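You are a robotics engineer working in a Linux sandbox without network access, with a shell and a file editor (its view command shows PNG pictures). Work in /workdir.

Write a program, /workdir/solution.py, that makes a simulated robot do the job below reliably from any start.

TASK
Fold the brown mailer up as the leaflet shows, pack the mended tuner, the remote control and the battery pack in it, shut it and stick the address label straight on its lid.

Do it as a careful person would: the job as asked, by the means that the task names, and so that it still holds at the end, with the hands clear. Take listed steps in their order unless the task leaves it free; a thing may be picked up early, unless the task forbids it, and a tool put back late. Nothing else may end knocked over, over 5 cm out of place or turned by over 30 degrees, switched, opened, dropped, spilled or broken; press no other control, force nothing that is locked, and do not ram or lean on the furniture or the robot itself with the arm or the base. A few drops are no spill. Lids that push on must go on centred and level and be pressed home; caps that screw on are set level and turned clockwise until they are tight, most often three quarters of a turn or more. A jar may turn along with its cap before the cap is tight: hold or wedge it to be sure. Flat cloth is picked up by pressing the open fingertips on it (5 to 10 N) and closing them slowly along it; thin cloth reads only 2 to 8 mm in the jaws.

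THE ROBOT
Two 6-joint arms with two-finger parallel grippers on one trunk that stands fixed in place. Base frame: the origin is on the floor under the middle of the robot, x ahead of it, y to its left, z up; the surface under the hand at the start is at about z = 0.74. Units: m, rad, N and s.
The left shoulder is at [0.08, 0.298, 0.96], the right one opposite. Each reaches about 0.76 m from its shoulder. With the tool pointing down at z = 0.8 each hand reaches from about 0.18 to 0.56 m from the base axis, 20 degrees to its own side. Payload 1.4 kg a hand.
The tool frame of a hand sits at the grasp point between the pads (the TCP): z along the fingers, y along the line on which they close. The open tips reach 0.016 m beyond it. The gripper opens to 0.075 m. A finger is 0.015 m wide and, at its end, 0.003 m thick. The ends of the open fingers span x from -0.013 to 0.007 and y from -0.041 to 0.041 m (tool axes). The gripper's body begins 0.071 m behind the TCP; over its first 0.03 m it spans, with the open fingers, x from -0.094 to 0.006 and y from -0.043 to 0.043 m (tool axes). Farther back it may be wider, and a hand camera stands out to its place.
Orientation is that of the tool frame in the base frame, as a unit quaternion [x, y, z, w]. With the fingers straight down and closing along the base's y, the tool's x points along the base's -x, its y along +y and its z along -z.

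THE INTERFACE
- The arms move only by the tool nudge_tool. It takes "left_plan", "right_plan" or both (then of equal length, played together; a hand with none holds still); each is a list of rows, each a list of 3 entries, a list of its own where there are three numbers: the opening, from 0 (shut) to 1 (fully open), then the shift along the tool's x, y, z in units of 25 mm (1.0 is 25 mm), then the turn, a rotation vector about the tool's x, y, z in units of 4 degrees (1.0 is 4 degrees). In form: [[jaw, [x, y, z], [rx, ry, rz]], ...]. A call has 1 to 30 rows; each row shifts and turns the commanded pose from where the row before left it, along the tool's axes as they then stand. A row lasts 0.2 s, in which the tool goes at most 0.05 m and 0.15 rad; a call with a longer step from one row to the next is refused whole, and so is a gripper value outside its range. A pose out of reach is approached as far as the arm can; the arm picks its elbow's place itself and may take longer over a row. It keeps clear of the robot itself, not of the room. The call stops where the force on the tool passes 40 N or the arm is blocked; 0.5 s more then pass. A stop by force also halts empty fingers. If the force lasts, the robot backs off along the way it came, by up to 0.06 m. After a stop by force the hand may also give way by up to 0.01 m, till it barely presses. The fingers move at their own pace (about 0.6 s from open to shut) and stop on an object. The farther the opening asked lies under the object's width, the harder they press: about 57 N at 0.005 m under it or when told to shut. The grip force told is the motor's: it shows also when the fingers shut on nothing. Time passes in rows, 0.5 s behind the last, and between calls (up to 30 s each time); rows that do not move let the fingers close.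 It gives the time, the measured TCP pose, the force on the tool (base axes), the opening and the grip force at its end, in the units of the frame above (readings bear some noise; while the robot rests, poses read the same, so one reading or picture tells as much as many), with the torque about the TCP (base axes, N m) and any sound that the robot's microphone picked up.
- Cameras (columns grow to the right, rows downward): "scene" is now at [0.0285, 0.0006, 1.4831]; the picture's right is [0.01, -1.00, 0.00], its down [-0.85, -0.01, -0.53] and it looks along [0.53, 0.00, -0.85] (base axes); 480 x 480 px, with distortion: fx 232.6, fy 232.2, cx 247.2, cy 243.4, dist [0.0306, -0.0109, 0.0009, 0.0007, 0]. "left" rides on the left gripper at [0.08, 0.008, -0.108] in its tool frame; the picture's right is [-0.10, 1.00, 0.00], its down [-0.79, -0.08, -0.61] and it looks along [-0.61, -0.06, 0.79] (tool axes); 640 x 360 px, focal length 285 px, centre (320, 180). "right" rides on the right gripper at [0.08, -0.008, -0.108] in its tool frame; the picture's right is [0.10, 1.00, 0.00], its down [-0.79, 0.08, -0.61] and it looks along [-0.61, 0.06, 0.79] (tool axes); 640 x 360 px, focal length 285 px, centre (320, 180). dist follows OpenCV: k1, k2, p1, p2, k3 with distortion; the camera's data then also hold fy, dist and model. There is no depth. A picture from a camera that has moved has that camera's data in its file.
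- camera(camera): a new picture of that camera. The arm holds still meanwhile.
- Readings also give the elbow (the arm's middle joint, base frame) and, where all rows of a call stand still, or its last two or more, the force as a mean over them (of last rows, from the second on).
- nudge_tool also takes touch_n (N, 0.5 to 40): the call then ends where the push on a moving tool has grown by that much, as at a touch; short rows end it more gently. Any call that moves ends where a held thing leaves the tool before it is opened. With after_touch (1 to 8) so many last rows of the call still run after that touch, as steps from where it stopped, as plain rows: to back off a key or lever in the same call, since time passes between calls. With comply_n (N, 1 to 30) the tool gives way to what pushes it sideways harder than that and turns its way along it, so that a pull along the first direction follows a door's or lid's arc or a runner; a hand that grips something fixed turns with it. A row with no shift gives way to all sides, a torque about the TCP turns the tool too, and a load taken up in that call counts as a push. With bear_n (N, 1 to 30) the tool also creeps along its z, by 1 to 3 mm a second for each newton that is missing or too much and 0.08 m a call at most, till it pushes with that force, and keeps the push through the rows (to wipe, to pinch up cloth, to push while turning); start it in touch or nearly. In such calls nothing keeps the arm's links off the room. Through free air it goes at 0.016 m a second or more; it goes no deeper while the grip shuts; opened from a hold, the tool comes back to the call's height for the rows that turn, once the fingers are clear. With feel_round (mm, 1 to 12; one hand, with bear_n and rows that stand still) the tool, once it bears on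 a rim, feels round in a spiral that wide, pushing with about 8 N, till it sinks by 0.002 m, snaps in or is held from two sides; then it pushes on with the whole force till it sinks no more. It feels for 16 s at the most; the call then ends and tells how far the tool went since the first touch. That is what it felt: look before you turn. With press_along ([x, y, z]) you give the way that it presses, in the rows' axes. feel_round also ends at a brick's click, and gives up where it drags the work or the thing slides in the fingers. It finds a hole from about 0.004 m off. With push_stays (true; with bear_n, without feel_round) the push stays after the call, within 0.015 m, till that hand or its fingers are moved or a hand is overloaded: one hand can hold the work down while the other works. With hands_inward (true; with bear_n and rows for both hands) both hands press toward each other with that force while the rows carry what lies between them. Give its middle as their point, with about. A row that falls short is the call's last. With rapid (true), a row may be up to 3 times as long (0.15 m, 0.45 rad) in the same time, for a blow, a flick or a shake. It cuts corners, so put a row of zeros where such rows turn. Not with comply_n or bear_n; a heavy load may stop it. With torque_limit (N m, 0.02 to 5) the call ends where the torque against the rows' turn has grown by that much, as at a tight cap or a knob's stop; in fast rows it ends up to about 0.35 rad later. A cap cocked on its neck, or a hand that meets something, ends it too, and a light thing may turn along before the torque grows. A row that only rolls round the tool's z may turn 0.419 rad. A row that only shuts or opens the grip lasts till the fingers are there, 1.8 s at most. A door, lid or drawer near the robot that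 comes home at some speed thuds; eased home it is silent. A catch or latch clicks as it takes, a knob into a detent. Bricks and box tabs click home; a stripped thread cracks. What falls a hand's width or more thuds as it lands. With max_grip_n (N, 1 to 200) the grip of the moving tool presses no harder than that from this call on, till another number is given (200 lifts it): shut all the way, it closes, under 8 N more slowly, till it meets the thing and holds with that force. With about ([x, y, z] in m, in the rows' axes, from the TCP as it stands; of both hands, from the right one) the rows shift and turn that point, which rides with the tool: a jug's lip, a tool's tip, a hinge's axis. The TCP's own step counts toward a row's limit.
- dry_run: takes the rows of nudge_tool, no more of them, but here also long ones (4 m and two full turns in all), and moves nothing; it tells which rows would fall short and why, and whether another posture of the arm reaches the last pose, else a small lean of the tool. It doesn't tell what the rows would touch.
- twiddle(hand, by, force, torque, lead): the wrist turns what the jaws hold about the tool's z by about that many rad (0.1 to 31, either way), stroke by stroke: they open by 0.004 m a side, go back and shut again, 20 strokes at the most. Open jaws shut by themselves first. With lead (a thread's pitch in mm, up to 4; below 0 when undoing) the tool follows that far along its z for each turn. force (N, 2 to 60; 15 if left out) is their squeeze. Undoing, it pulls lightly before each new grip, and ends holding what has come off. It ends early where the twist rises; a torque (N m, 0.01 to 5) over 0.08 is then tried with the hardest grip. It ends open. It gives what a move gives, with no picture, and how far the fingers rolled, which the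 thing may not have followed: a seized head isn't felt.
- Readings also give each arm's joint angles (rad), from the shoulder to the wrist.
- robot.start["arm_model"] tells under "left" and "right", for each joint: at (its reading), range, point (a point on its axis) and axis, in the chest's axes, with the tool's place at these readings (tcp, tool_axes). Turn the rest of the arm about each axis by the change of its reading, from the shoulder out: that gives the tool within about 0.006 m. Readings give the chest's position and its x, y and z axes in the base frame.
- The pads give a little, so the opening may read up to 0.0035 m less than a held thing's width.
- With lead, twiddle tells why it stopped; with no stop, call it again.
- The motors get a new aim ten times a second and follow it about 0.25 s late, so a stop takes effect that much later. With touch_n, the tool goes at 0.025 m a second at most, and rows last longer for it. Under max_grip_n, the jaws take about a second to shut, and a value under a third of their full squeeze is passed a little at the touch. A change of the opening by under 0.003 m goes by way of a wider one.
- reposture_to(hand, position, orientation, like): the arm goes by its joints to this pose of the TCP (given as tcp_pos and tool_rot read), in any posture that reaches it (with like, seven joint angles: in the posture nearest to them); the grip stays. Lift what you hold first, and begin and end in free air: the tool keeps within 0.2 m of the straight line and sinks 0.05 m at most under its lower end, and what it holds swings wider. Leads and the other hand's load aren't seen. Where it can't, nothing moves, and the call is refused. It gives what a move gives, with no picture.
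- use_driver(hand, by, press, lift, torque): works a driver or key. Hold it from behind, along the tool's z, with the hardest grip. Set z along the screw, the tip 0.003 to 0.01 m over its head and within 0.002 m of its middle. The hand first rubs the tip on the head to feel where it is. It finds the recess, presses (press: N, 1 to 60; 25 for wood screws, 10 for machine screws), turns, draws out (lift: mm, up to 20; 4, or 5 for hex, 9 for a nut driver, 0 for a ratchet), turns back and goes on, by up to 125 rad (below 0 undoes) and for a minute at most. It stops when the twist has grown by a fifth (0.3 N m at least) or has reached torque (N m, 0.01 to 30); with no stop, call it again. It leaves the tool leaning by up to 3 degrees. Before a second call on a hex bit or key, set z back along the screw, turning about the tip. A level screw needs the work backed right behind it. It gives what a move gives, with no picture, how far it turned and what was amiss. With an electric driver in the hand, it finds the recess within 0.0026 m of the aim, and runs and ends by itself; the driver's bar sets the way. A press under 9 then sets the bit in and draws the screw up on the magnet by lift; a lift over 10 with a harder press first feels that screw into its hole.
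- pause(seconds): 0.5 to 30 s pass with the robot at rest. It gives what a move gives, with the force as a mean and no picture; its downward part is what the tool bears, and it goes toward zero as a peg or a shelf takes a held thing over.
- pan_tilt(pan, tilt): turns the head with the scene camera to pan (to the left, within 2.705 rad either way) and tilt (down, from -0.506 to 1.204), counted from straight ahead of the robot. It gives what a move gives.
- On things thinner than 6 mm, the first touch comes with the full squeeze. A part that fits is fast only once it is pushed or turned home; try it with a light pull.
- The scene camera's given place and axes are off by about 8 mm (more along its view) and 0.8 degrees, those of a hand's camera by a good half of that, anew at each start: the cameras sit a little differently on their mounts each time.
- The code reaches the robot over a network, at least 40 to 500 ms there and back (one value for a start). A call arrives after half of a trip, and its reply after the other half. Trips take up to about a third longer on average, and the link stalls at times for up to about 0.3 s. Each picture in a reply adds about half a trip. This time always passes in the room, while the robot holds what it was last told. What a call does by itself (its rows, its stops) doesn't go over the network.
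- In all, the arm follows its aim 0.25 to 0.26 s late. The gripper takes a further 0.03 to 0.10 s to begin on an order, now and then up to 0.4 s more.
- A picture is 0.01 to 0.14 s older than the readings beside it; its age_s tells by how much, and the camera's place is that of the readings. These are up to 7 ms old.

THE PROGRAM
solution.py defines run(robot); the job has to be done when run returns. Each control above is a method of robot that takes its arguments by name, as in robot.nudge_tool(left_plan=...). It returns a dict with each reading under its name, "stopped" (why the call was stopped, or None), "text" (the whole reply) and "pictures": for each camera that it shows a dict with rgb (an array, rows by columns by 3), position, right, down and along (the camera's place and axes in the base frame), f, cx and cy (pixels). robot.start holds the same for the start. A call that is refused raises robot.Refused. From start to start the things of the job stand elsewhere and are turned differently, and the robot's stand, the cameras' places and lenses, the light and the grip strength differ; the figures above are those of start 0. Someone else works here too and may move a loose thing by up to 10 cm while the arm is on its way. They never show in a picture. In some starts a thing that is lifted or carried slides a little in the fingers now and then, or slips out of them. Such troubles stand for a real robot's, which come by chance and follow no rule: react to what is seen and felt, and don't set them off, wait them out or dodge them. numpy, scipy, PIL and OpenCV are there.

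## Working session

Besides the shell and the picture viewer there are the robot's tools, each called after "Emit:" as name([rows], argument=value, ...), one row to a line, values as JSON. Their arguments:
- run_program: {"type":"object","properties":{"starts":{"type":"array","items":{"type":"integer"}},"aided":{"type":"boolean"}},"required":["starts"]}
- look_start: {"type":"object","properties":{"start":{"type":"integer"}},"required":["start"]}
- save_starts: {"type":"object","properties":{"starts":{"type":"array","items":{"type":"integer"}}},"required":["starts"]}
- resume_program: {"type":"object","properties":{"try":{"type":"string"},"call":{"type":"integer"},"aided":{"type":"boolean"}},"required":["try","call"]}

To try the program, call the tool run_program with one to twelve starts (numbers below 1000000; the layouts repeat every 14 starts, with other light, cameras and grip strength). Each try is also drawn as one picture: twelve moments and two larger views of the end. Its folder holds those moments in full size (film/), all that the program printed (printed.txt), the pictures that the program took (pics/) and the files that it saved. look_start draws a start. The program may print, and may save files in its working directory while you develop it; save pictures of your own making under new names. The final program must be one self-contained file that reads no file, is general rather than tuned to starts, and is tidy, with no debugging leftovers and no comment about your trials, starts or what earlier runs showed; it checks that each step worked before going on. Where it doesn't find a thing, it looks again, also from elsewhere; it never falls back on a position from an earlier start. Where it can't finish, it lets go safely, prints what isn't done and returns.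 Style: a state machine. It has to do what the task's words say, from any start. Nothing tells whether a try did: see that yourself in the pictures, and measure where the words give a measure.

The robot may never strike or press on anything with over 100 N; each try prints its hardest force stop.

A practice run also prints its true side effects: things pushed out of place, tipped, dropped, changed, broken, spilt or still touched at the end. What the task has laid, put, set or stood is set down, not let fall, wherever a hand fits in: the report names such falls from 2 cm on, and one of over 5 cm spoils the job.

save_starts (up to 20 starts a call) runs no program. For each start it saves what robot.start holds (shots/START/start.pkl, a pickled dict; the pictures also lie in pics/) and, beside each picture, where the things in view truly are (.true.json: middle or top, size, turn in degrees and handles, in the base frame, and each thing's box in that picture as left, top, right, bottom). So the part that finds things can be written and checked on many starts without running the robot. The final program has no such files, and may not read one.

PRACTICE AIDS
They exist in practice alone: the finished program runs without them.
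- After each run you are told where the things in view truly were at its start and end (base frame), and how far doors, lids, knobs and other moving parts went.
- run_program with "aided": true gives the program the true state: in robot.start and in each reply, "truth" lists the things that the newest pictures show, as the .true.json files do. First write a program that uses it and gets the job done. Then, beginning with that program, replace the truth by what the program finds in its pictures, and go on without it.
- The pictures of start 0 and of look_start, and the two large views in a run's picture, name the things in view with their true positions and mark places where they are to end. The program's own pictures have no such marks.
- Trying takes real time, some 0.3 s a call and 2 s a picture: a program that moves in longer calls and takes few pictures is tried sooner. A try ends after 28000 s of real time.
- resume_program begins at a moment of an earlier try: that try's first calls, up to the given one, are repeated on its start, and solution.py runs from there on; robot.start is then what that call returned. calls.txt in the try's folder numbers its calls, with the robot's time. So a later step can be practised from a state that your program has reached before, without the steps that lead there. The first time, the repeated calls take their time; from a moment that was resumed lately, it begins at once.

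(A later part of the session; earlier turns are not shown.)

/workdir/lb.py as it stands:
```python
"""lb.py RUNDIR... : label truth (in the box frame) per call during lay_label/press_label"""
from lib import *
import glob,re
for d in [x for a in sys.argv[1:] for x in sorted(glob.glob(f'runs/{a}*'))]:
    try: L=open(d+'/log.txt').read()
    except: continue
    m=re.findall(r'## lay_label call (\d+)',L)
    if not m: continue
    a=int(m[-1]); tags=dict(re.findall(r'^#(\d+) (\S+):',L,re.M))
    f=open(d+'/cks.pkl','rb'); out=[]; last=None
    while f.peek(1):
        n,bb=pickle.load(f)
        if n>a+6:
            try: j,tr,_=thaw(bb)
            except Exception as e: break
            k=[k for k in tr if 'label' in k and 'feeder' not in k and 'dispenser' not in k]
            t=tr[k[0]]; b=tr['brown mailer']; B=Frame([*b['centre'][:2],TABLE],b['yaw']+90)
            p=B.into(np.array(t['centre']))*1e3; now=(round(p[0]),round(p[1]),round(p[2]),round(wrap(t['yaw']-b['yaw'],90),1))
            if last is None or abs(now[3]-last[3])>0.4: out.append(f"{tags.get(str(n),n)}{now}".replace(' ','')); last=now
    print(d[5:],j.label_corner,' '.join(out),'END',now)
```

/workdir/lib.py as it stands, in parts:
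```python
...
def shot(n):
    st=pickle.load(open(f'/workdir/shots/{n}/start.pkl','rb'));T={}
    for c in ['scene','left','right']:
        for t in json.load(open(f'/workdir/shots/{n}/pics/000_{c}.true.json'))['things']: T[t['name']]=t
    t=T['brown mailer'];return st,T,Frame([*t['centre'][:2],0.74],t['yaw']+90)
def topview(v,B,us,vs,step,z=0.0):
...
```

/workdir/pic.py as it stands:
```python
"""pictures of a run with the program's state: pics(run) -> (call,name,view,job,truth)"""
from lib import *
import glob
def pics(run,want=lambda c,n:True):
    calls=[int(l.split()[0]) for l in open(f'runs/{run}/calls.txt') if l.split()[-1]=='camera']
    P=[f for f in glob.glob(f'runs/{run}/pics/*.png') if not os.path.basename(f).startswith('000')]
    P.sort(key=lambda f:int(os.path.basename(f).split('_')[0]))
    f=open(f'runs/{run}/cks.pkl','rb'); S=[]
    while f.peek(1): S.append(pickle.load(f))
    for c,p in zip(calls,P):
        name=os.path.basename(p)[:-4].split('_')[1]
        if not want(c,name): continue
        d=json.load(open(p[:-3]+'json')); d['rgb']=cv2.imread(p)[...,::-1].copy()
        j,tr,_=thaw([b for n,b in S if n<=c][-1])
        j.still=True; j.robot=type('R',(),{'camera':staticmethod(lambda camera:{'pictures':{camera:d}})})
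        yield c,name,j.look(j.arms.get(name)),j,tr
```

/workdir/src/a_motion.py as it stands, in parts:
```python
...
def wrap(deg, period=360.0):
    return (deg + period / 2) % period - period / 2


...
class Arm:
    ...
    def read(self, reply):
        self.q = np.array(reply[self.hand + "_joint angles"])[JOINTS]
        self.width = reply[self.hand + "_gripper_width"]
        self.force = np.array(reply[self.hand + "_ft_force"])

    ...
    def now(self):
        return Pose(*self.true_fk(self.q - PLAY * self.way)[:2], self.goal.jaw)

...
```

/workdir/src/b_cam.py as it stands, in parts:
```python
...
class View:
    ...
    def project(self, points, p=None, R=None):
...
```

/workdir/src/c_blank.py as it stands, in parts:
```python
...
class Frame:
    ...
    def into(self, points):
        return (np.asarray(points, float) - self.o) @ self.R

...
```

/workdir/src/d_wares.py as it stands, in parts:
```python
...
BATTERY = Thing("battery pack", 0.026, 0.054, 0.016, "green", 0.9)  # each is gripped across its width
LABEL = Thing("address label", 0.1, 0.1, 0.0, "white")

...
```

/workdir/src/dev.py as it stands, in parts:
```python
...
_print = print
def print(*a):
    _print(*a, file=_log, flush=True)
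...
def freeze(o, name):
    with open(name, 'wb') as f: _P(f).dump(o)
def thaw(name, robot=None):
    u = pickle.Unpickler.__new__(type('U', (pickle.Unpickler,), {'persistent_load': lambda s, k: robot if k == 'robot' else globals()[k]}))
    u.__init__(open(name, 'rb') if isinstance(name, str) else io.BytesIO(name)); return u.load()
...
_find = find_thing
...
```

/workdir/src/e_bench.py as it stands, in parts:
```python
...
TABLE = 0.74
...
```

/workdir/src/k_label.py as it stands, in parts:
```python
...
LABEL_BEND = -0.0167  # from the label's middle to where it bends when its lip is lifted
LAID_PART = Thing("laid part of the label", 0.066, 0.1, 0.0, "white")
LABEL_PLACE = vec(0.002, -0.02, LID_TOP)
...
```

```bash
cd /workdir; cat src/b_cam.py src/d_track.py; sed -n 1,75p src/c_blank.py
```

```text
# ---------------------------------------------------------------- pictures

class View:
    """A picture with its camera; p and R (columns right, down, along) may be corrected afterwards."""
    doubt = (0.008, 0.012)  # m, rad by which they may be off

    def __init__(self, picture):
        self.rgb = self.raw = np.asarray(picture["rgb"], np.uint8)
        self.robot = np.zeros(self.rgb.shape[:2], bool)  # where it shows the robot's own parts
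        self.p = np.array(picture["position"], float)
        self.R = Rotation.from_matrix(np.array([picture[k] for k in ("right", "down", "along")]).T).as_matrix()
        self.f = vec(picture["f"], picture.get("fy", picture["f"]))
        self.c = vec(picture["cx"], picture["cy"]) - 0.5
        self.dist = np.array(picture.get("dist", np.zeros(5)), float)
        self.size = self.rgb.shape[1::-1]

    def balance(self, gain):
        self.rgb = np.minimum(self.raw * gain + 0.5, 255 * min(1, *gain)).astype(np.uint8)

    def project(self, points, p=None, R=None):
        local = (np.asarray(points) - (self.p if p is None else p)) @ (self.R if R is None else R)
        depth = np.maximum(local[..., 2], 1e-3)
        x, y = np.clip(local[..., 0] / depth, -50, 50), np.clip(local[..., 1] / depth, -50, 50)
        if self.dist.any():
            k1, k2, p1, p2, _ = self.dist
            r2 = np.minimum(x * x + y * y, 2.5)
            gain = 1 + r2 * (k1 + k2 * r2) + 2 * (p1 * y + p2 * x)
            x, y = x * gain + p2 * r2, y * gain + p1 * r2
        return np.stack([x * self.f[0] + self.c[0], y * self.f[1] + self.c[1]], -1)

    def inside(self, pixels, margin=0):
        return ((pixels >= margin) & (pixels <= np.array(self.size) - 1 - margin)).all(-1)

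    def warp(self, points, image=None):
        """The picture's colours at a grid of points."""
        uv = self.project(points).astype(np.float32)
        return cv2.remap(self.rgb if image is None else image, uv[..., 0], uv[..., 1], cv2.INTER_LINEAR)

    def samples(self, points, image):
        """An image's values at those of a grid of points that are in view and not behind the robot."""
        return self.warp(points, image)[self.warp(points, np.float32(~self.robot)) > 0.99]


# ---------------------------------------------------------------- following the mailer by its edges

SLAB = corners((0.0, -0.4, 0.88), (0.152, 0.4, 0.892))  # the beam that carries the arms
HINGED = list(PANELS)[1:]
DIRECTIONS = 12
NEAR_MOVES = np.mgrid[-21:22:3, -18:19:3, -9:10:1.5].reshape(3, -1).T  # mm along u and v, degrees
FAR_MOVES = np.mgrid[-110:111:5, -110:111:5, -24:25:3].reshape(3, -1).T


def hangs_on(panel, hinge):
    return panel is not None and (panel == hinge or hangs_on(PANELS[panel][0], hinge))


def edge_table(spacing=0.007):
    """Points along each panel's outline, each with the piece of outline that it stands for; a hinge counts once."""
    table = {}
    for name in HINGED:
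        outline = PANELS[name][3]
        hinges = [(hinge, axis) for parent, hinge, axis, _ in PANELS.values() if parent == name]
        pieces = []
        for a, b in zip(outline, np.roll(outline, -1, 0)):
            n = int(np.linalg.norm(b - a) / spacing)
            if n > 1 and not any(np.linalg.norm(np.cross((a + b) / 2 - hinge, axis)) < 1e-4 for hinge, axis in hinges):
                pieces += [(a + (b - a) * (i + 0.5) / n, (b - a) / n) for i in range(n)]
        table[name] = np.array(pieces)
    return table


def edge_filter(angle):
    """An even and an odd filter for an edge of one direction, as one complex kernel."""
    y, x = np.mgrid[-5:6, -5:6]
    along, across = x * np.cos(angle) + y * np.sin(angle), y * np.cos(angle) - x * np.sin(angle)
    window, wave = np.exp(-0.5 * ((along / 3.5) ** 2 + (across / 1.2) ** 2)), np.exp(1.3j * across)
    return (window * (wave - np.average(wave, weights=window)) / window.sum()).astype(np.complex64)


EDGES = edge_table()
EDGE_TURNS_ON = np.array([[hangs_on(name, hinge) for hinge in HINGED] for name in HINGED for _ in EDGES[name]])
EDGE_FILTERS = [edge_filter(np.pi * k / DIRECTIONS) for k in range(DIRECTIONS)]


def grown(mask, radius):
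    return cv2.dilate(mask.astype(np.uint8), cv2.getStructuringElement(cv2.MORPH_ELLIPSE, (2 * radius + 1,) * 2)) > 0


def silhouette(view, parts):
    """Where convex parts lie in a picture."""
    mask = np.zeros(view.rgb.shape[:2], np.uint8)
    for part in parts:
        ahead = part[(part - view.p) @ view.R[:, 2] > 0.02]
        if len(ahead) > 2 and np.linalg.norm(part - view.p, axis=1).min() > 0.04:
            cv2.fillConvexPoly(mask, cv2.convexHull(view.project(ahead).round().astype(np.int32)), 1)
    return mask > 0


class Shape:
    """The edges of the mailer with given folds, in its own axes."""

    def __init__(self, folds):
        self.placed = {name: placement(name, folds) for name in PANELS}
        edges = np.concatenate([EDGES[name] @ self.placed[name][0].T + [self.placed[name][1], np.zeros(3)] for name in HINGED])
        self.points, self.pieces = edges[:, 0], edges[:, 1]

    def seen_from(self, eye, which):
        """The numbers of those among the edge points that no panel hides."""
        points = self.points[which]
        rays = (eye - points) / np.linalg.norm(eye - points, axis=1, keepdims=True)
        hidden = np.zeros(len(points), bool)
        for name, (R, t) in self.placed.items():
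            starts, ways, outline = (points - t) @ R, rays @ R, PANELS[name][3]
            distance = (CARD / 2 - starts[:, 2]) / (ways[:, 2] + 1e-9)
            inward = np.diff(outline, axis=0, append=outline[:1])[:, [1, 0, 2]] * [-1, 1, 0]
            sides = (starts + distance[:, None] * ways) @ inward.T > (outline * inward).sum(1)
            hidden |= (distance > 0.002) & (sides.all(1) | ~sides.any(1))
        return np.flatnonzero(which)[~hidden]

    def motions(self, k):
        """How edge points move for a millimetre along u and v, and for a degree of yaw and of each fold."""
        axes = np.array([Z] + [self.placed[name][0] @ PANELS[name][2] for name in HINGED])
        pivots = np.array([np.zeros(3)] + [self.placed[name][0] @ PANELS[name][1] + self.placed[name][1] for name in HINGED])
        turns = np.cross(np.radians(axes), self.points[k, None] - pivots) * np.c_[np.ones(len(k)), EDGE_TURNS_ON[k]][..., None]
        return np.concatenate([np.broadcast_to([0.001 * X, 0.001 * Y], (len(k), 2, 3)), turns], 1)


class EdgeMap:
    """How much each pixel of a picture speaks for an edge of card in each direction."""

    def __init__(self, view):
        self.view, self.scale = view, 0.5 if isinstance(view, HandView) else 1.0

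        def small(image):
            return cv2.resize(image.astype(np.float32), None, fx=self.scale, fy=self.scale, interpolation=cv2.INTER_AREA)

        grey = np.log(small(view.rgb) @ np.float32([0.3, 0.4, 0.3]) + 20)
        energy = np.array([cv2.filter2D(grey, -1, f.real.copy()) ** 2 + cv2.filter2D(grey, -1, f.imag.copy()) ** 2 for f in EDGE_FILTERS])
        self.open = ~grown(small(view.robot) > 0.3, 3)
        self.open[:2] = self.open[-2:] = self.open[:, :2] = self.open[:, -2:] = False
        card = grown(small(brownness(view.rgb) | (view.rgb.max(-1) < 70)) > 0.5, 2)
        self.strength = energy / (cv2.dilate(energy.max(0), np.ones((3, 3))) + 0.008 ** 2) * (self.open & card)
        self.votes = np.array([cv2.GaussianBlur(s, (0, 0), 1.0) - 0.7 * cv2.blur(s, (15, 15)) for s in self.strength])
        self.votes -= self.open * np.where(card, 0.03, 0.3)

    def pixels(self, points):
        return (self.view.project(points) + 0.5) * self.scale - 0.5

    def trace(self, frame, shape, which):
        """The edge points in view: their numbers, pixels, directions (rad) and weights."""
        k = shape.seen_from(frame.into(self.view.p), which)
        pixels = self.pixels(frame.out(shape.points[k]))
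        piece = self.pixels(frame.out(shape.points[k] + shape.pieces[k])) - pixels
        near = self.view.inside(pixels / self.scale, -40) & ((frame.out(shape.points[k]) - self.view.p) @ self.view.R[:, 2] > 0.06)
        return k[near], pixels[near], np.arctan2(piece[near, 1], piece[near, 0]), np.minimum(np.linalg.norm(piece[near], axis=1) / 3, 1)

    def at(self, layers, pixels, angles):
        x, y = [np.clip(pixels[..., i] + 0.5, 0, n - 1).astype(int) for i, n in enumerate(self.open.shape[::-1])]
        return layers[np.rint(angles * DIRECTIONS / np.pi).astype(int) % len(layers), y, x]

    def score(self, frame, shape, which, moves):
        """The votes for some of the edges, for each move (mm along u and v, degrees) of the mailer from a frame."""
        k, _, angles, weights = self.trace(frame, shape, which)
        turns, index = np.unique(moves[:, 2], return_inverse=True)
        turned = np.array([Frame(frame.o, frame.yaw + turn).out(shape.points[k]) for turn in turns], np.float32)
        shifts = (0.001 * moves[:, :2] @ frame.R.T[:2]).astype(np.float32)
        return self.at(self.votes, self.pixels(turned[index] + shifts[:, None]), angles) @ weights


def moved(frame, move):
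    return Frame(frame.out([0.001 * move[0], 0.001 * move[1], 0]), frame.yaw + move[2])


def search_mailer(maps, frame, folds, loose, moves=NEAR_MOVES):
    """Tries moves from a frame and, for the best ones, all angles of the loose folds, given as {panel: degrees either way}."""
    def turning_on(hinges):
        return EDGE_TURNS_ON[:, [HINGED.index(hinge) for hinge in hinges]].any(1)

    def score(trial, which):
        shape = Shape({**folds, **trial})
        under_table = (shape.points[which, 2] < -0.003).any()
        return sum(edges.score(frame, shape, which, moves) for edges in maps) - 100 * under_table

    sparse = np.arange(len(EDGE_TURNS_ON)) % 2 == 0
    total = 2 * score({}, ~turning_on(loose) & sparse) - 1.5 * np.minimum(np.linalg.norm(moves / [10, 10, 5], axis=1), 4)
    best = np.union1d(np.argsort(-total)[:60], np.argsort(-total - 2 * score({}, turning_on(loose) & sparse))[:40])
    moves, total, folds = moves[best], total[best], dict(folds)
    for hinge in sorted(loose, key=HINGED.index):
        angles = folds[hinge] + loose[hinge] * np.linspace(-1, 1, 2 * int(max(min(loose[hinge] / 1.5, 8), loose[hinge] / 3.5)) + 1)
        angles = np.unique(np.clip(angles, -20, 120))
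        which = turning_on([hinge]) & ~turning_on([other for other in loose if other != hinge and hangs_on(other, hinge)])
        scores = np.array([score({hinge: angle}, which) - 2.5 * abs(angle - folds[hinge]) / min(loose[hinge], 45) for angle in angles])
        total = total + scores.max(0)
        folds[hinge] = angles[scores[:, total.argmax()].argmax()]
    return moved(frame, moves[total.argmax()]), folds


def fit_mailer(maps, frame, folds):
    """Draws place and folds to the nearest edges seen. Gives them, and the share of the edges in view that were found."""
    offsets = np.arange(-3, 4)
    spread = np.r_[6, 6, 3, np.full(len(HINGED), 7), np.full(2 * len(maps), 0.5)]
    state, n = np.zeros(len(spread)), 3 + len(HINGED)

    def result():
        return moved(frame, state[:3]), {name: folds[name] + change for name, change in zip(HINGED, state[3:n])}

    for reach in (2.5, 1.5, 1.2):
        place, shape = result()[0], Shape(result()[1])
        rows, misses, weights, in_view = [], [], [], 1e-6
        for i, edges in enumerate(maps):
            k, pixels, angles, weight = edges.trace(place, shape, np.ones(len(shape.points), bool))
            across = np.c_[-np.sin(angles), np.cos(angles)]
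            J = np.zeros((len(k), len(state)))
            J[:, :n] = ((edges.pixels(place.out(shape.points[k, None] + shape.motions(k))) - pixels[:, None]) * across[:, None]).sum(-1)
            J[:, n + 2 * i:n + 2 * i + 2] = across
            pixels = pixels + state[n + 2 * i:n + 2 * i + 2]
            found = edges.at(edges.strength, pixels[:, None] + offsets[:, None] * across[:, None], angles[:, None]) * np.exp(-0.15 * (offsets / reach) ** 2)
            rows.append(J)
            misses.append(found ** 3 @ offsets / ((found ** 3).sum(1) + 1e-9) + J @ state)
            weights.append(weight * found.max(1) ** 2)
            in_view += weight @ edges.at(edges.open[None], pixels, angles)
        J, misses, weights = map(np.concatenate, (rows, misses, weights))
        for _ in range(4):
            fitting = weights / (1 + (1.5 * (J @ state - misses) / reach) ** 4)
            state = np.linalg.solve(J.T * fitting @ J + 4 * np.diag(spread ** -2.0), J.T * fitting @ misses)
    return *result(), fitting.sum() / in_view


def track_mailer(views, frame, folds, loose):
    """The mailer's frame and folds and how well they fit; where they fit badly nearby, the last view is searched far around."""
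    maps = [EdgeMap(view) for view in views]
    near = fit_mailer(maps, *search_mailer(maps, frame, folds, loose))
    if near[2] > 0.33:
        return near
    elsewhere = search_mailer(maps[-1:], frame, folds, {}, FAR_MOVES)[0]
    far = fit_mailer(maps, *search_mailer(maps, elsewhere, folds, loose))
    return far if far[2] > near[2] + 0.04 else near


# ---------------------------------------------------------------- the flat blank
# The mailer's own axes: u from the front wall to the lid, v to the left, origin under the middle of its floor.

CARD = 0.003
SLOT = 0.0045
CARD_COLOUR = vec(161, 140, 101)


def crease_list():
    """The creases, cuts and slots of the flat blank: two ends and the width of the dark band."""
    lines = [((u, -half), (u, half), 0.006) for u, half in ((-0.064, 0.096), (0.064, 0.096), (0.1377, 0.088), (0.262, 0.084))]
    for s in (1, -1):
        lines += [((-0.058, s * 0.103), (0.058, s * 0.103), 0.006), ((-0.056, s * 0.18), (0.056, s * 0.18), 0.012),
                  ((-0.126, s * 0.1002), (-0.072, s * 0.1002), 0.006), ((0.072, s * 0.1002), (0.126, s * 0.1002), 0.006),
                  ((0.146, s * 0.092), (0.254, s * 0.092), 0.006)]
        for t in (1, -1):
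            lines += [((t * 0.0662, s * 0.11), (t * 0.0662, s * 0.154), 0.002), ((t * 0.022, s * 0.0968), (t * 0.045, s * 0.0968), SLOT)]
    return lines


def crease_pieces(length):
    """The creases cut in short pieces: middles, directions, widths."""
    pieces = []
    for a, b, width in crease_list():
        a, b = vec(*a, CARD), vec(*b, CARD)
        n = max(1, round(np.linalg.norm(b - a) / length))
        pieces += [(a + (b - a) * (i + 0.5) / n, unit(b - a), width) for i in range(n)]
    return [np.array(column) for column in zip(*pieces)]


class Frame:
    def __init__(self, origin, yaw):
        self.o, self.yaw, self.R = np.array(origin, float), yaw, rot(Z, yaw)

    def out(self, points):
        return self.o + np.asarray(points, float) @ self.R.T

    def into(self, points):
        return (np.asarray(points, float) - self.o) @ self.R

    def patch(self, us, vs, z):
        """A level grid of points."""
        return self.out(np.mgrid[us[0]:us[1]:0.005, vs[0]:vs[1]:0.005, z:z + 1].T[0])

    def toward(self, other, share):
        return Frame(self.o + share * (other.o - self.o), self.yaw + share * (other.yaw - self.yaw))


def brownness(rgb):
    """Where a picture shows card or wood."""
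    r, g, b = cv2.GaussianBlur(rgb, (0, 0), 1.0).astype(np.float32).transpose(2, 0, 1) + 1
    return (r > 1.25 * b) & (r > 1.02 * g) & (g > 1.1 * b) & (r > 55)


def log_grey(view):
    """Log brightness; not a number where the picture is not brown."""
    grey = np.log(view.rgb.astype(np.float32) @ np.float32([0.35, 0.55, 0.1]) + 4)
    grey[~ndimage.binary_erosion(ndimage.binary_closing(brownness(view.rgb), iterations=3))] = np.nan
    return grey


def darkness_map(view, frame, us, vs, step):
    """Narrow dark bands, seen from above on a grid in a frame."""
    u, v = np.meshgrid(np.arange(*us, step), np.arange(*vs, step), indexing="ij")
    points = frame.out(np.stack([u, v, np.full_like(u, CARD)], -1))
    grey = view.warp(points, log_grey(view))
    known = np.isfinite(grey) & view.inside(view.project(points), 2)
    grey, weight = np.where(known, grey, 0).astype(np.float32), known.astype(np.float32)

    def blur(size):
        return cv2.GaussianBlur(grey, (0, 0), size / step) / (cv2.GaussianBlur(weight, (0, 0), size / step) + 1e-6)

    return np.clip(blur(0.006) - blur(0.002), -0.03, 0.03) * weight
```

```bash
cd /workdir; cat > ll.py <<'E'
"""collect the lay_label looks"""
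from pic import *
import re
out=[]
for d in sorted(glob.glob('runs/10[3456]_*')):
    try: L=open(d+'/log.txt').read()
    except: continue
    m=re.findall(r'## lay_label call (\d+)',L); e=re.findall(r'## press_label call (\d+)',L)
    if not m or not e: continue
    a,b=int(m[-1]),int(e[-1])
    try:
        for c,name,v,j,tr in pics(d[5:],lambda c,n:a+6<c<b and n=='left'):
            j.robot=None
            out.append((d[5:],c,v,j,tr))
    except Exception as ex: print(d,ex)
print(len(out)); freeze(out,'v/laid.pkl')
E
python3 ll.py; cat > ll2.py <<'E'
from lib import *
S=thaw('v/laid.pkl'); ims=[]
for run,c,v,j,tr in S:
    t=tr['address label']; b=tr['brown mailer']
    aim=Frame(j.box.out(LABEL_PLACE),j.box.yaw); wanted=Frame(aim.out(-LABEL_BEND*X),aim.yaw)
    seen,m=_find(v,LAID_PART,wanted,0.03,20)
    _print(run,c,j.label_corner,'box est-true %.1f'%(j.box.yaw-b['yaw']-90),'label rel true',wrap(t['yaw']-b['yaw'],90),'est %.1f'%(seen.yaw-j.box.yaw),'m%.2f'%m,(wanted.into(seen.o)*1e3).round())
    if run in('106_start75','105_start58','105_start61','105_start69'):
        im=v.rgb[...,::-1].copy()
        cv2.polylines(im,[v.project(seen.out([(.033,.05,0),(-.033,.05,0),(-.033,-.05,0),(.033,-.05,0)])).round().astype(np.int32)],True,(0,0,255),1)
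        cv2.polylines(im,[v.project(j.box.out([(.064,.092,.078),(-.062,.092,.078),(-.062,-.092,.078),(.064,-.092,.078)])).round().astype(np.int32)],True,(0,255,0),1)
        cv2.putText(im,f'{run} {c}',(5,15),0,0.5,(255,0,0)); ims.append(im)
ims=ims[:2]+ims[2:4]+ims[-3:]+ims[5:7]
cv2.imwrite('v/a.png',np.vstack([np.hstack(ims[i:i+3]) for i in (0,3,6)]))
E
cat lib.py; python3 ll2.py
```

```text
67
"""offline access to the program's code: from lib import *"""
import os,sys
os.makedirs('/tmp/lib',exist_ok=True); _d=os.getcwd(); os.chdir('/tmp/lib')
import glob as _g
_src=''.join(open(os.environ.get('TRACK',f) if f.endswith('d_track.py') else f).read() for f in sorted(_g.glob('/workdir/src/[a-z]_*.py'))+['/workdir/src/dev.py'])
for _a in os.environ.get('SUBS','').split(';;'):
    if _a: _x,_y=_a.split('=>'); assert _x in _src,_x; _src=_src.replace(_x,_y)
exec(compile(_src,'src','exec')); os.chdir(_d); print=_print
def save(img,name='/workdir/v/a.png'):
    if os.path.exists(name): os.remove(name)
    cv2.imwrite(name,np.ascontiguousarray(img[...,::-1]) if img.ndim==3 else img)
def grid(ims,cols):
    h=max(i.shape[0] for i in ims);w=max(i.shape[1] for i in ims);rows=-(-len(ims)//cols)
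    o=np.zeros((rows*h,cols*w,3),np.uint8)
    for k,i in enumerate(ims):
        if i.ndim==2:i=np.dstack([i]*3)
        o[k//cols*h:k//cols*h+i.shape[0],k%cols*w:k%cols*w+i.shape[1]]=i
    return o
import json
def shot(n):
    st=pickle.load(open(f'/workdir/shots/{n}/start.pkl','rb'));T={}
    for c in ['scene','left','right']:
        for t in json.load(open(f'/workdir/shots/{n}/pics/000_{c}.true.json'))['things']: T[t['name']]=t
    t=T['brown mailer'];return st,T,Frame([*t['centre'][:2],0.74],t['yaw']+90)
def topview(v,B,us,vs,step,z=0.0):
    u,w=np.meshgrid(np.arange(us[1],us[0],-step),np.arange(vs[1],vs[0],-step),indexing='ij')
    return v.warp(B.out(np.stack([u,w,np.full_like(u,z)],-1))).copy()
def looks(run):
    f=open(f'/workdir/runs/{run}/looks.pkl','rb')
    while f.peek(1): yield pickle.load(f)Traceback (most recent call last):
  File "/workdir/ll2.py", line 6, in <module>
    seen,m=_find(v,LAID_PART,wanted,0.03,20)
           ^^^^^
NameError: name '_find' is not defined. Did you mean: 'sind'?
```

```bash
cd /workdir; sed -i '1a import lib' ll2.py; sed -i 's/_find(/lib._find(/; s/_print(/print(/' ll2.py; python3 ll2.py
```

```text
105_start56 610 -1 box est-true 24.2 label rel true 24.0 est 0.0 m1.26 [-1. -6.  0.]
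105_start56 613 -1 box est-true 24.2 label rel true 24.0 est 2.0 m1.24 [2. 1. 0.]
105_start56 616 -1 box est-true 24.2 label rel true 23.0 est 0.0 m1.22 [ 1. -1.  0.]
105_start58 609 1 box est-true 0.6 label rel true 0.0 est -6.5 m1.26 [ 6. -2.  0.]
105_start58 612 1 box est-true 0.6 label rel true 7.0 est 0.0 m1.34 [-0.  3.  0.]
105_start59 590 1 box est-true 29.4 label rel true 28.0 est -7.0 m1.36 [ 3. -1.  0.]
105_start59 593 1 box est-true 29.4 label rel true 35.0 est 5.0 m1.42 [-6.  2.  0.]
105_start59 596 1 box est-true 29.4 label rel true 31.0 est 2.0 m1.44 [-1.  4.  0.]
105_start59 599 1 box est-true 29.4 label rel true 29.0 est 0.0 m1.43 [-0.  3.  0.]
105_start61 646 1 box est-true 0.2 label rel true 0.0 est 2.0 m1.18 [  1. -10.   0.]
105_start61 649 1 box est-true 0.2 label rel true -3.0 est 1.5 m1.21 [ 5. -0.  0.]
105_start61 652 1 box est-true 0.2 label rel true -4.0 est 0.0 m1.21 [-2.  0.  0.]
105_start62 610 1 box est-true 3.4 label rel true 2.0 est -6.5 m1.39 [ 2. -5.  0.]
105_start62 613 1 box est-true 3.4 label rel true 8.0 est 5.0 m1.38 [-5. -1.  0.]
105_start62 616 1 box est-true 3.4 label rel true 4.0 est 2.5 m1.38 [1. 3. 0.]
105_start62 619 1 box est-true 3.4 label rel true 3.0 est 0.5 m1.37 [0. 2. 0.]
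105_start63 643 1 box est-true -0.7 label rel true -1.0 est 0.0 m1.46 [-5. -1.  0.]
105_start64 650 1 box est-true 27.5 label rel true 27.0 est 0.0 m1.18 [ 12. -12.   0.]
105_start64 653 1 box est-true 27.5 label rel true 25.0 est 0.0 m1.17 [ 2. -8.  0.]
105_start64 656 1 box est-true 27.5 label rel true 25.0 est 2.5 m1.19 [2. 1. 0.]
105_start64 659 1 box est-true 27.5 label rel true 24.0 est 4.0 m1.21 [1. 3. 0.]
105_start65 661 -1 box est-true 0.3 label rel true 1.0 est 0.0 m1.28 [ 0. -1.  0.]
105_start66 670 1 box est-true 25.7 label rel true 25.0 est 0.0 m1.42 [ 1. -4.  0.]
105_start68 591 1 box est-true 4.5 label rel true 4.0 est 2.0 m1.31 [ 0. -7.  0.]
105_start68 594 1 box est-true 4.5 label rel true 2.0 est 0.0 m1.33 [ 2. -0.  0.]
105_start69 680 1 box est-true 4.8 label rel true 4.0 est 2.5 m1.11 [16. -4.  0.]
105_start69 683 1 box est-true 4.8 label rel true 0.0 est -5.0 m1.04 [ 1. -3.  0.]
105_start69 686 1 box est-true 4.8 label rel true 6.0 est -5.0 m1.08 [3. 2. 0.]
105_start69 689 1 box est-true 4.8 label rel true 12.0 est 10.0 m1.11 [-3.  2.  0.]
106_start57 774 -1 box est-true 0.4 label rel true 1.0 est 6.5 m1.09 [ 7. -8.  0.]
106_start57 777 -1 box est-true 7.4 label rel true 1.0 est -4.5 m1.07 [ 2. -2.  0.]
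106_start57 780 -1 box est-true 3.4 label rel true 1.0 est 0.0 m1.10 [-2. -0.  0.]
106_start57 794 -1 box est-true 5.4 label rel true 1.0 est -5.0 m0.98 [-10.  -5.   0.]
106_start57 797 -1 box est-true 5.4 label rel true 1.0 est -5.0 m0.99 [-10.  -5.   0.]
106_start57 799 -1 box est-true 5.4 label rel true 1.0 est -5.0 m0.99 [-10.  -5.   0.]
106_start57 808 -1 box est-true -0.5 label rel true 1.0 est -25.0 m0.00 [-38. -34.   0.]
106_start57 813 -1 box est-true -0.4 label rel true 1.0 est -10.0 m0.38 [28. 36.  0.]
106_start57 816 -1 box est-true -0.4 label rel true 1.0 est -10.0 m0.38 [28. 36.  0.]
106_start57 822 -1 box est-true 0.3 label rel true 1.0 est 5.0 m0.74 [ 12. -12.   0.]
106_start57 833 -1 box est-true 2.6 label rel true 1.0 est 2.5 m0.78 [ 12. -14.   0.]
106_start64 689 1 box est-true 1.3 label rel true 0.0 est 12.5 m1.10 [ 17. -12.   0.]
106_start64 692 1 box est-true 13.3 label rel true -1.0 est -5.0 m1.30 [-1.  2.  0.]
106_start64 695 1 box est-true 8.3 label rel true 0.0 est 0.0 m1.30 [-2.  4.  0.]
106_start64 707 1 box est-true 9.3 label rel true 0.0 est -7.0 m1.13 [-8.  1.  0.]
106_start64 710 1 box est-true 9.3 label rel true 0.0 est -7.5 m1.13 [-8.  1.  0.]
106_start64 740 1 box est-true 8.7 label rel true 0.0 est -7.0 m1.12 [-28.   1.   0.]
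106_start64 744 1 box est-true 8.7 label rel true 0.0 est -7.0 m1.12 [-28.   1.   0.]
106_start64 753 1 box est-true -4.5 label rel true 0.0 est -25.0 m0.00 [-38. -34.   0.]
106_start64 758 1 box est-true -5.0 label rel true 0.0 est -1.0 m0.50 [-18.  36.   0.]
106_start64 761 1 box est-true -5.0 label rel true 0.0 est 21.5 m0.50 [-17.  36.   0.]
106_start64 767 1 box est-true -3.3 label rel true 0.0 est 25.0 m0.25 [ 11. -33.   0.]
106_start64 778 1 box est-true -19.9 label rel true 0.0 est -17.5 m0.00 [-37. -34.   0.]
106_start64 782 1 box est-true -0.4 label rel true 0.0 est 5.0 m0.22 [ -9. -36.   0.]
106_start64 793 1 box est-true -0.4 label rel true 0.0 est 10.0 m0.00 [26. -4.  0.]
106_start64 798 1 box est-true -0.2 label rel true 0.0 est 11.0 m0.35 [31. 28.  0.]
106_start64 801 1 box est-true -0.2 label rel true 0.0 est 11.5 m0.35 [32. 24.  0.]
106_start64 807 1 box est-true 0.0 label rel true 0.0 est 8.0 m0.72 [ 18. -22.   0.]
106_start64 815 1 box est-true 2.0 label rel true 0.0 est -25.0 m0.80 [-37. -12.   0.]
106_start68 601 1 box est-true 2.8 label rel true 2.0 est 0.0 m1.32 [-0. -6.  0.]
106_start70 661 1 box est-true -0.7 label rel true -1.0 est 0.0 m1.28 [-0. -5.  0.]
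106_start72 772 1 box est-true 0.2 label rel true -1.0 est 1.5 m1.11 [ 12. -10.   0.]
106_start72 775 1 box est-true 3.2 label rel true -1.0 est 0.0 m1.09 [ 2. -6.  0.]
106_start72 778 1 box est-true 3.2 label rel true -1.0 est 0.0 m1.10 [-0.  1.  0.]
106_start74 636 1 box est-true 0.3 label rel true -1.0 est 0.5 m1.38 [-1. -4.  0.]
106_start75 645 1 box est-true 0.8 label rel true 0.0 est 1.0 m1.32 [-0. -7.  0.]
106_start75 648 1 box est-true 0.8 label rel true -1.0 est 2.5 m1.30 [5. 1. 0.]
106_start75 651 1 box est-true 0.8 label rel true -4.0 est 0.0 m1.30 [-2. -0.  0.]
```

View /workdir/v/a.png

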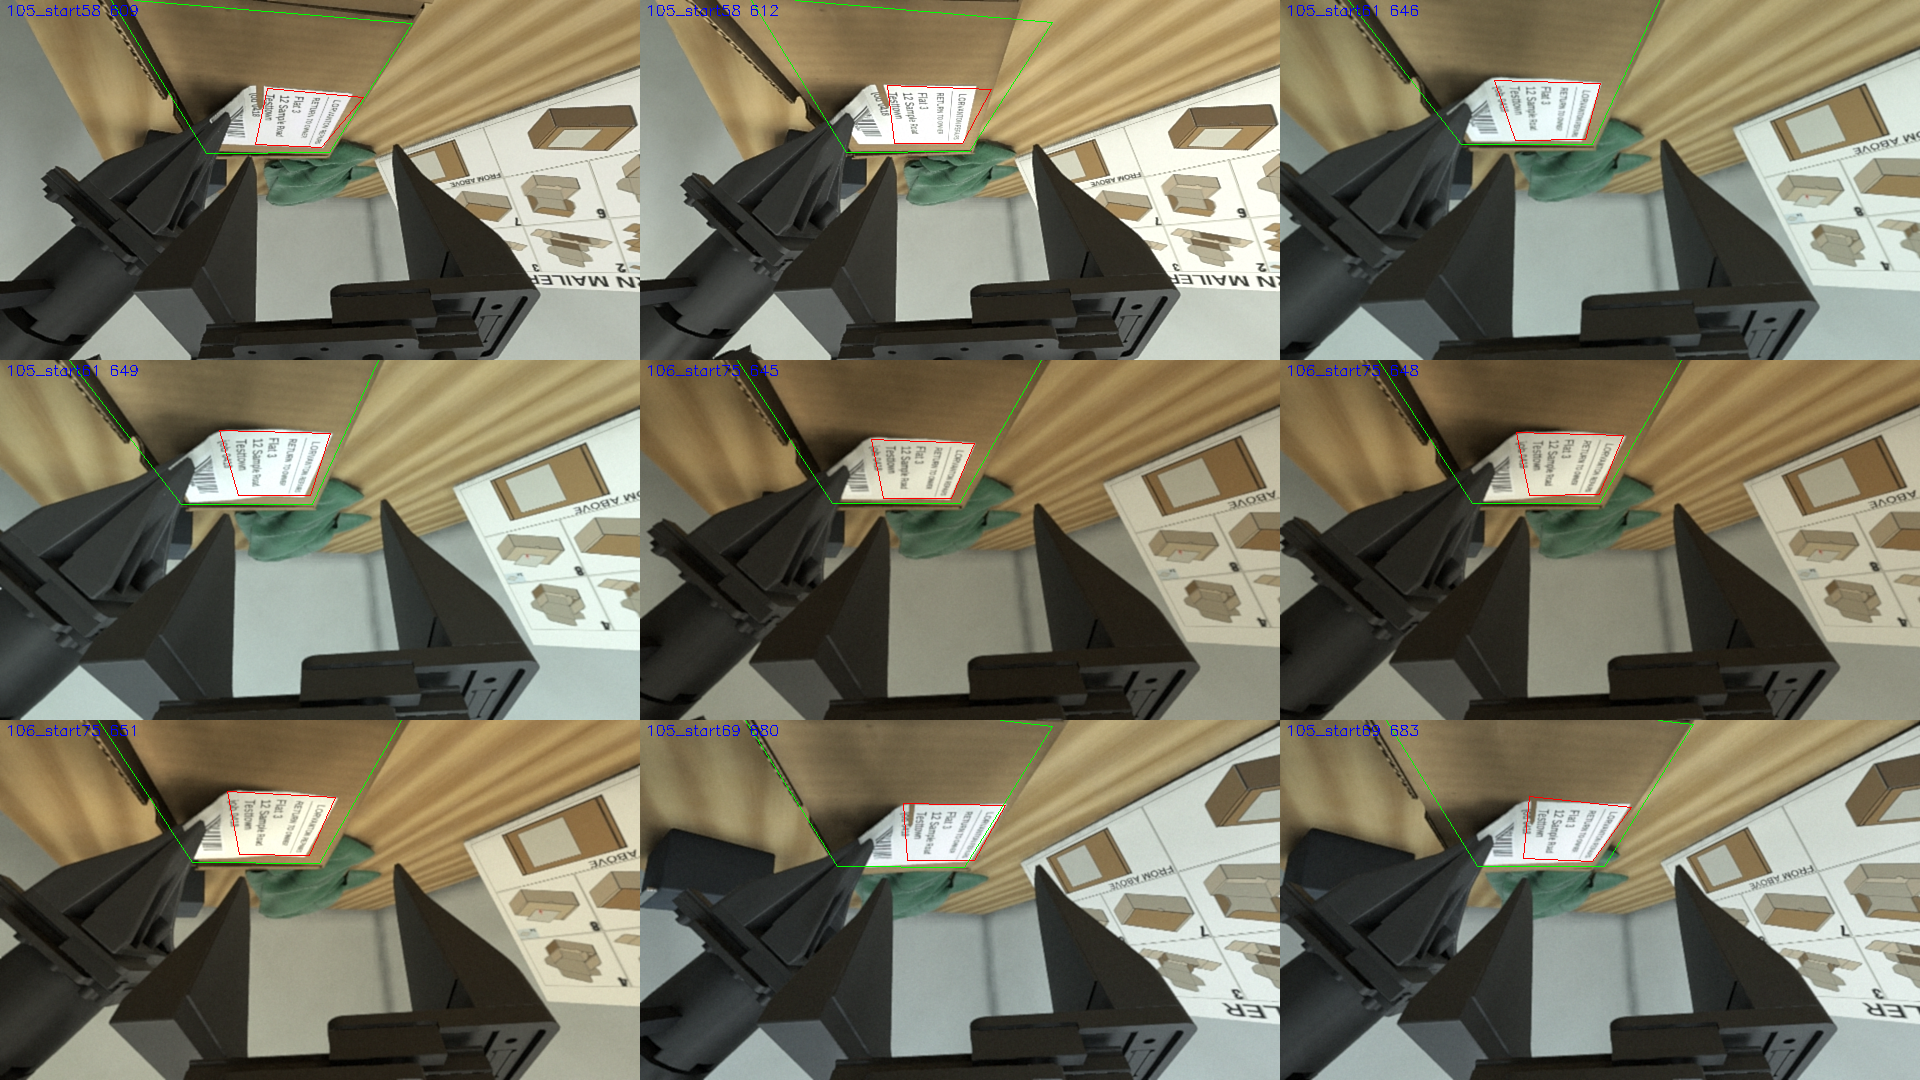

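```bash
cd /workdir; python3 - <<'E'
from lib import *
S=thaw('v/laid.pkl')
run,c,v,j,tr=S[-1]
for k in tr:
    if 'label' in k or k in('brown mailer','brown mailer lid','brown mailer front wall'): print(k,{a:b for a,b in tr[k].items() if a not in('name',)})
E
```

```text
brown mailer {'centre': [0.456, -0.056, 0.741], 'size': [0.206, 0.128, 0.003], 'yaw': -76.0, 'tilt': 0, 'foot_top_z': [0.74, 0.743]}
address label {'centre': [0.458, -0.072, 0.828], 'size': [0.1, 0.1, 0.0], 'yaw': -80.0, 'tilt': 7, 'foot_top_z': [0.814, 0.843]}
brown mailer front wall {'centre': [0.39, -0.072, 0.778], 'moves': 'turns', 'axis': [-0.25, 0.97, 0.0], 'pivot': [0.394, -0.071, 0.741], 'now': 84.3, 'shut_open': [90.0, 0.0]}
label feeder {'centre': [0.377, -0.387, 0.777], 'size': [0.12, 0.118, 0.075], 'yaw': -93.0, 'tilt': 0, 'foot_top_z': [0.74, 0.815]}
brown mailer lid {'centre': [0.459, -0.055, 0.812], 'moves': 'turns', 'axis': [0.25, -0.97, 0.0], 'pivot': [0.52, -0.039, 0.814], 'now': 93.5, 'shut_open': [90.0, 0.0]}
```

```bash
cd /workdir; python3 - <<'E'
import re
s=open('lb.py').read()
s=s.replace("b=tr['brown mailer']; B=Frame([*b['centre'][:2],TABLE],b['yaw']+90)","b=dict(tr['brown mailer lid']); b['yaw']=np.degrees(np.arctan2(b['axis'][1],b['axis'][0])); B=Frame([*b['pivot'][:2],TABLE],b['yaw']+90); B=Frame(B.out((-0.066,0,0)),B.yaw)")
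s=s.replace("round(wrap(t['yaw']-b['yaw'],90),1))","round(float(wrap(t['yaw']-b['yaw'],90))),round(float(B.yaw)))").replace("abs(now[3]-last[3])>0.4","abs(now[3]-last[3])>1 or abs(now[4]-last[4])>1")
open('lb.py','w').write(s)
E
python3 lb.py 106 105 104 103 102 101 100 09 2>&1 | cut -c1-330
```

```text
106_start57 -1 lay_label+10(9,-19,142,7,20) lay_label+11(11,-19,92,2,19) lay_label+19(10,-19,94,1,13) lay_label+19(11,-20,93,1,17) label_on_lid+3(13,-21,93,1,15) drag+16(10,-21,78,1,17) catch_up+6(9,-21,78,1,22) drag+18(19,-20,105,1,19) END (17, -21, 104, 1, 20)
106_start64 1 lay_label+11(22,-30,91,0,24) lay_label+19(22,-30,91,-1,12) lay_label+19(22,-31,91,0,17) press_label+7(28,-30,103,0,15) press_label+5(21,-29,90,-1,12) press_label+5(21,-29,91,0,10) label_on_lid+3(26,-29,100,0,7) drag+16(19,-30,77,0,22) drag+18(25,-29,100,1,20) END (26, -29, 100, 0, 21)
106_start68 1 lay_label+11(0,-25,87,-1,18) END (-4, -25, 74, 0, 17)
106_start70 1 lay_label+11(0,-25,86,0,20) END (-4, -23, 73, 0, 20)
106_start72 1 lay_label+11(8,-34,94,-1,19) lay_label+19(9,-34,95,-1,16) label_on_lid+3(10,-33,102,-1,14) END (12, -32, 107, -1, 15)
106_start74 1 lay_label+11(4,-26,87,-1,17) END (-2, -24, 74, 0, 16)
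106_start75 1 lay_label+11(1,-25,87,0,14) lay_label+19(-2,-16,89,-4,14) END (-5, -15, 74, -4, 14)
105_start56 -1 lay_label+11(-3,-21,87,-1,19) END (-3, -15, 74, -2, 19)
105_start58 1 lay_label+11(9,-22,86,0,18) lay_label+19(9,-22,86,0,25) END (4, -19, 74, -1, 26)
105_start59 1 lay_label+11(3,-25,86,-2,22) lay_label+19(2,-24,86,-1,28) lay_label+19(3,-24,86,-1,24) lay_label+19(3,-24,87,-1,22) END (0, -23, 74, -1, 22)
105_start61 1 lay_label+11(5,-28,87,0,17) lay_label+19(8,-16,90,-3,17) END (-4, -14, 74, -4, 17)
105_start62 1 lay_label+11(5,-24,85,-1,23) lay_label+19(3,-25,86,-1,29) lay_label+19(4,-25,87,-1,25) lay_label+19(4,-23,88,0,23) END (0, -23, 74, -1, 24)
105_start63 1 lay_label+11(1,-25,87,0,17) END (-6, -24, 74, 0, 16)
105_start64 1 lay_label+11(11,-29,91,0,22) lay_label+19(12,-29,92,0,20) lay_label+19(12,-28,91,0,16) END (7, -27, 81, -1, 16)
105_start65 -1 lay_label+11(-2,-19,87,1,24) END (-3, -20, 74, 1, 24)
105_start66 1 lay_label+11(4,-24,86,-1,17) END (0, -22, 74, -1, 16)
105_start68 1 lay_label+11(2,-27,88,0,20) lay_label+19(4,-19,88,-2,20) END (-1, -16, 74, -2, 20)
105_start69 1 lay_label+11(14,-21,90,0,20) lay_label+19(15,-21,90,-1,17) lay_label+19(14,-21,90,0,22) lay_label+19(14,-22,90,-1,28) lay_label+19(14,-21,88,0,19) END (10, -20, 74, 0, 19)
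102_start44 1 lay_label+11(4,-21,86,-2,19) lay_label+19(4,-22,87,-1,25) END (-1, -21, 74, -1, 25)
102_start45 1 lay_label+11(1,-23,86,-1,19) lay_label+19(0,-23,89,-1,26) lay_label+19(0,-22,89,-1,19) END (-3, -22, 74, 0, 18)
102_start46 1 lay_label+11(10,-25,85,-1,19) lay_label+19(9,-26,85,-1,27) lay_label+19(10,-26,86,0,22) lay_label+19(10,-26,86,-1,26) END (6, -24, 74, -1, 26)
102_start47 1 lay_label+11(9,-22,92,0,24) lay_label+19(8,-21,92,0,28) hold_down+2(9,-21,92,0,26) press_label+5(5,-19,82,0,24) END (5, -19, 81, 0, 25)
102_start49 1 lay_label+11(3,-26,87,-2,18) lay_label+19(2,-27,87,-2,23) END (-2, -26, 74, -1, 23)
102_start50 1 lay_label+11(2,-27,85,0,16) END (-3, -27, 74, 0, 16)
102_start51 -1 lay_label+11(2,-21,87,0,20) catch_up+6(1,-24,74,0,22) END (0, -23, 74, 0, 23)
102_start52 1 lay_label+11(6,-23,87,-1,18) lay_label+19(4,-16,88,-3,18) lay_label+19(2,-17,86,-5,18) lay_label+19(3,-14,86,-1,18) END (-2, -12, 74, -2, 19)
102_start53 1 lay_label+10(7,-18,136,-7,20) lay_label+11(6,-24,87,0,19) lay_label+19(5,-25,87,-1,26) END (1, -23, 74, -1, 26)
102_start55 -1 lay_label+11(-280,-241,75,-39,16) END (-280, -241, 75, -39, 16)
096_start0 1 lay_label+11(-3,-23,87,0,21) lay_label+19(1,-17,87,-3,21) END (-4, -14, 74, -3, 21)
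099_start33 1 lay_label+11(11,-22,92,1,19) lay_label+19(10,-22,92,2,15) press_label+7(6,-21,82,1,17) press_label+5(7,-21,82,2,14) END (7, -21, 81, 1, 14)
099_start35 1 lay_label+11(3,-25,88,-1,20) lay_label+19(4,-17,88,-5,20) END (0, -15, 74, -5, 20)
099_start36 1 lay_label+11(1,-25,88,2,20) lay_label+19(8,-19,89,-3,20) END (2, -17, 74, -2, 20)
099_start38 1 lay_label+11(7,-22,86,3,14) END (2, -19, 74, 2, 13)
```

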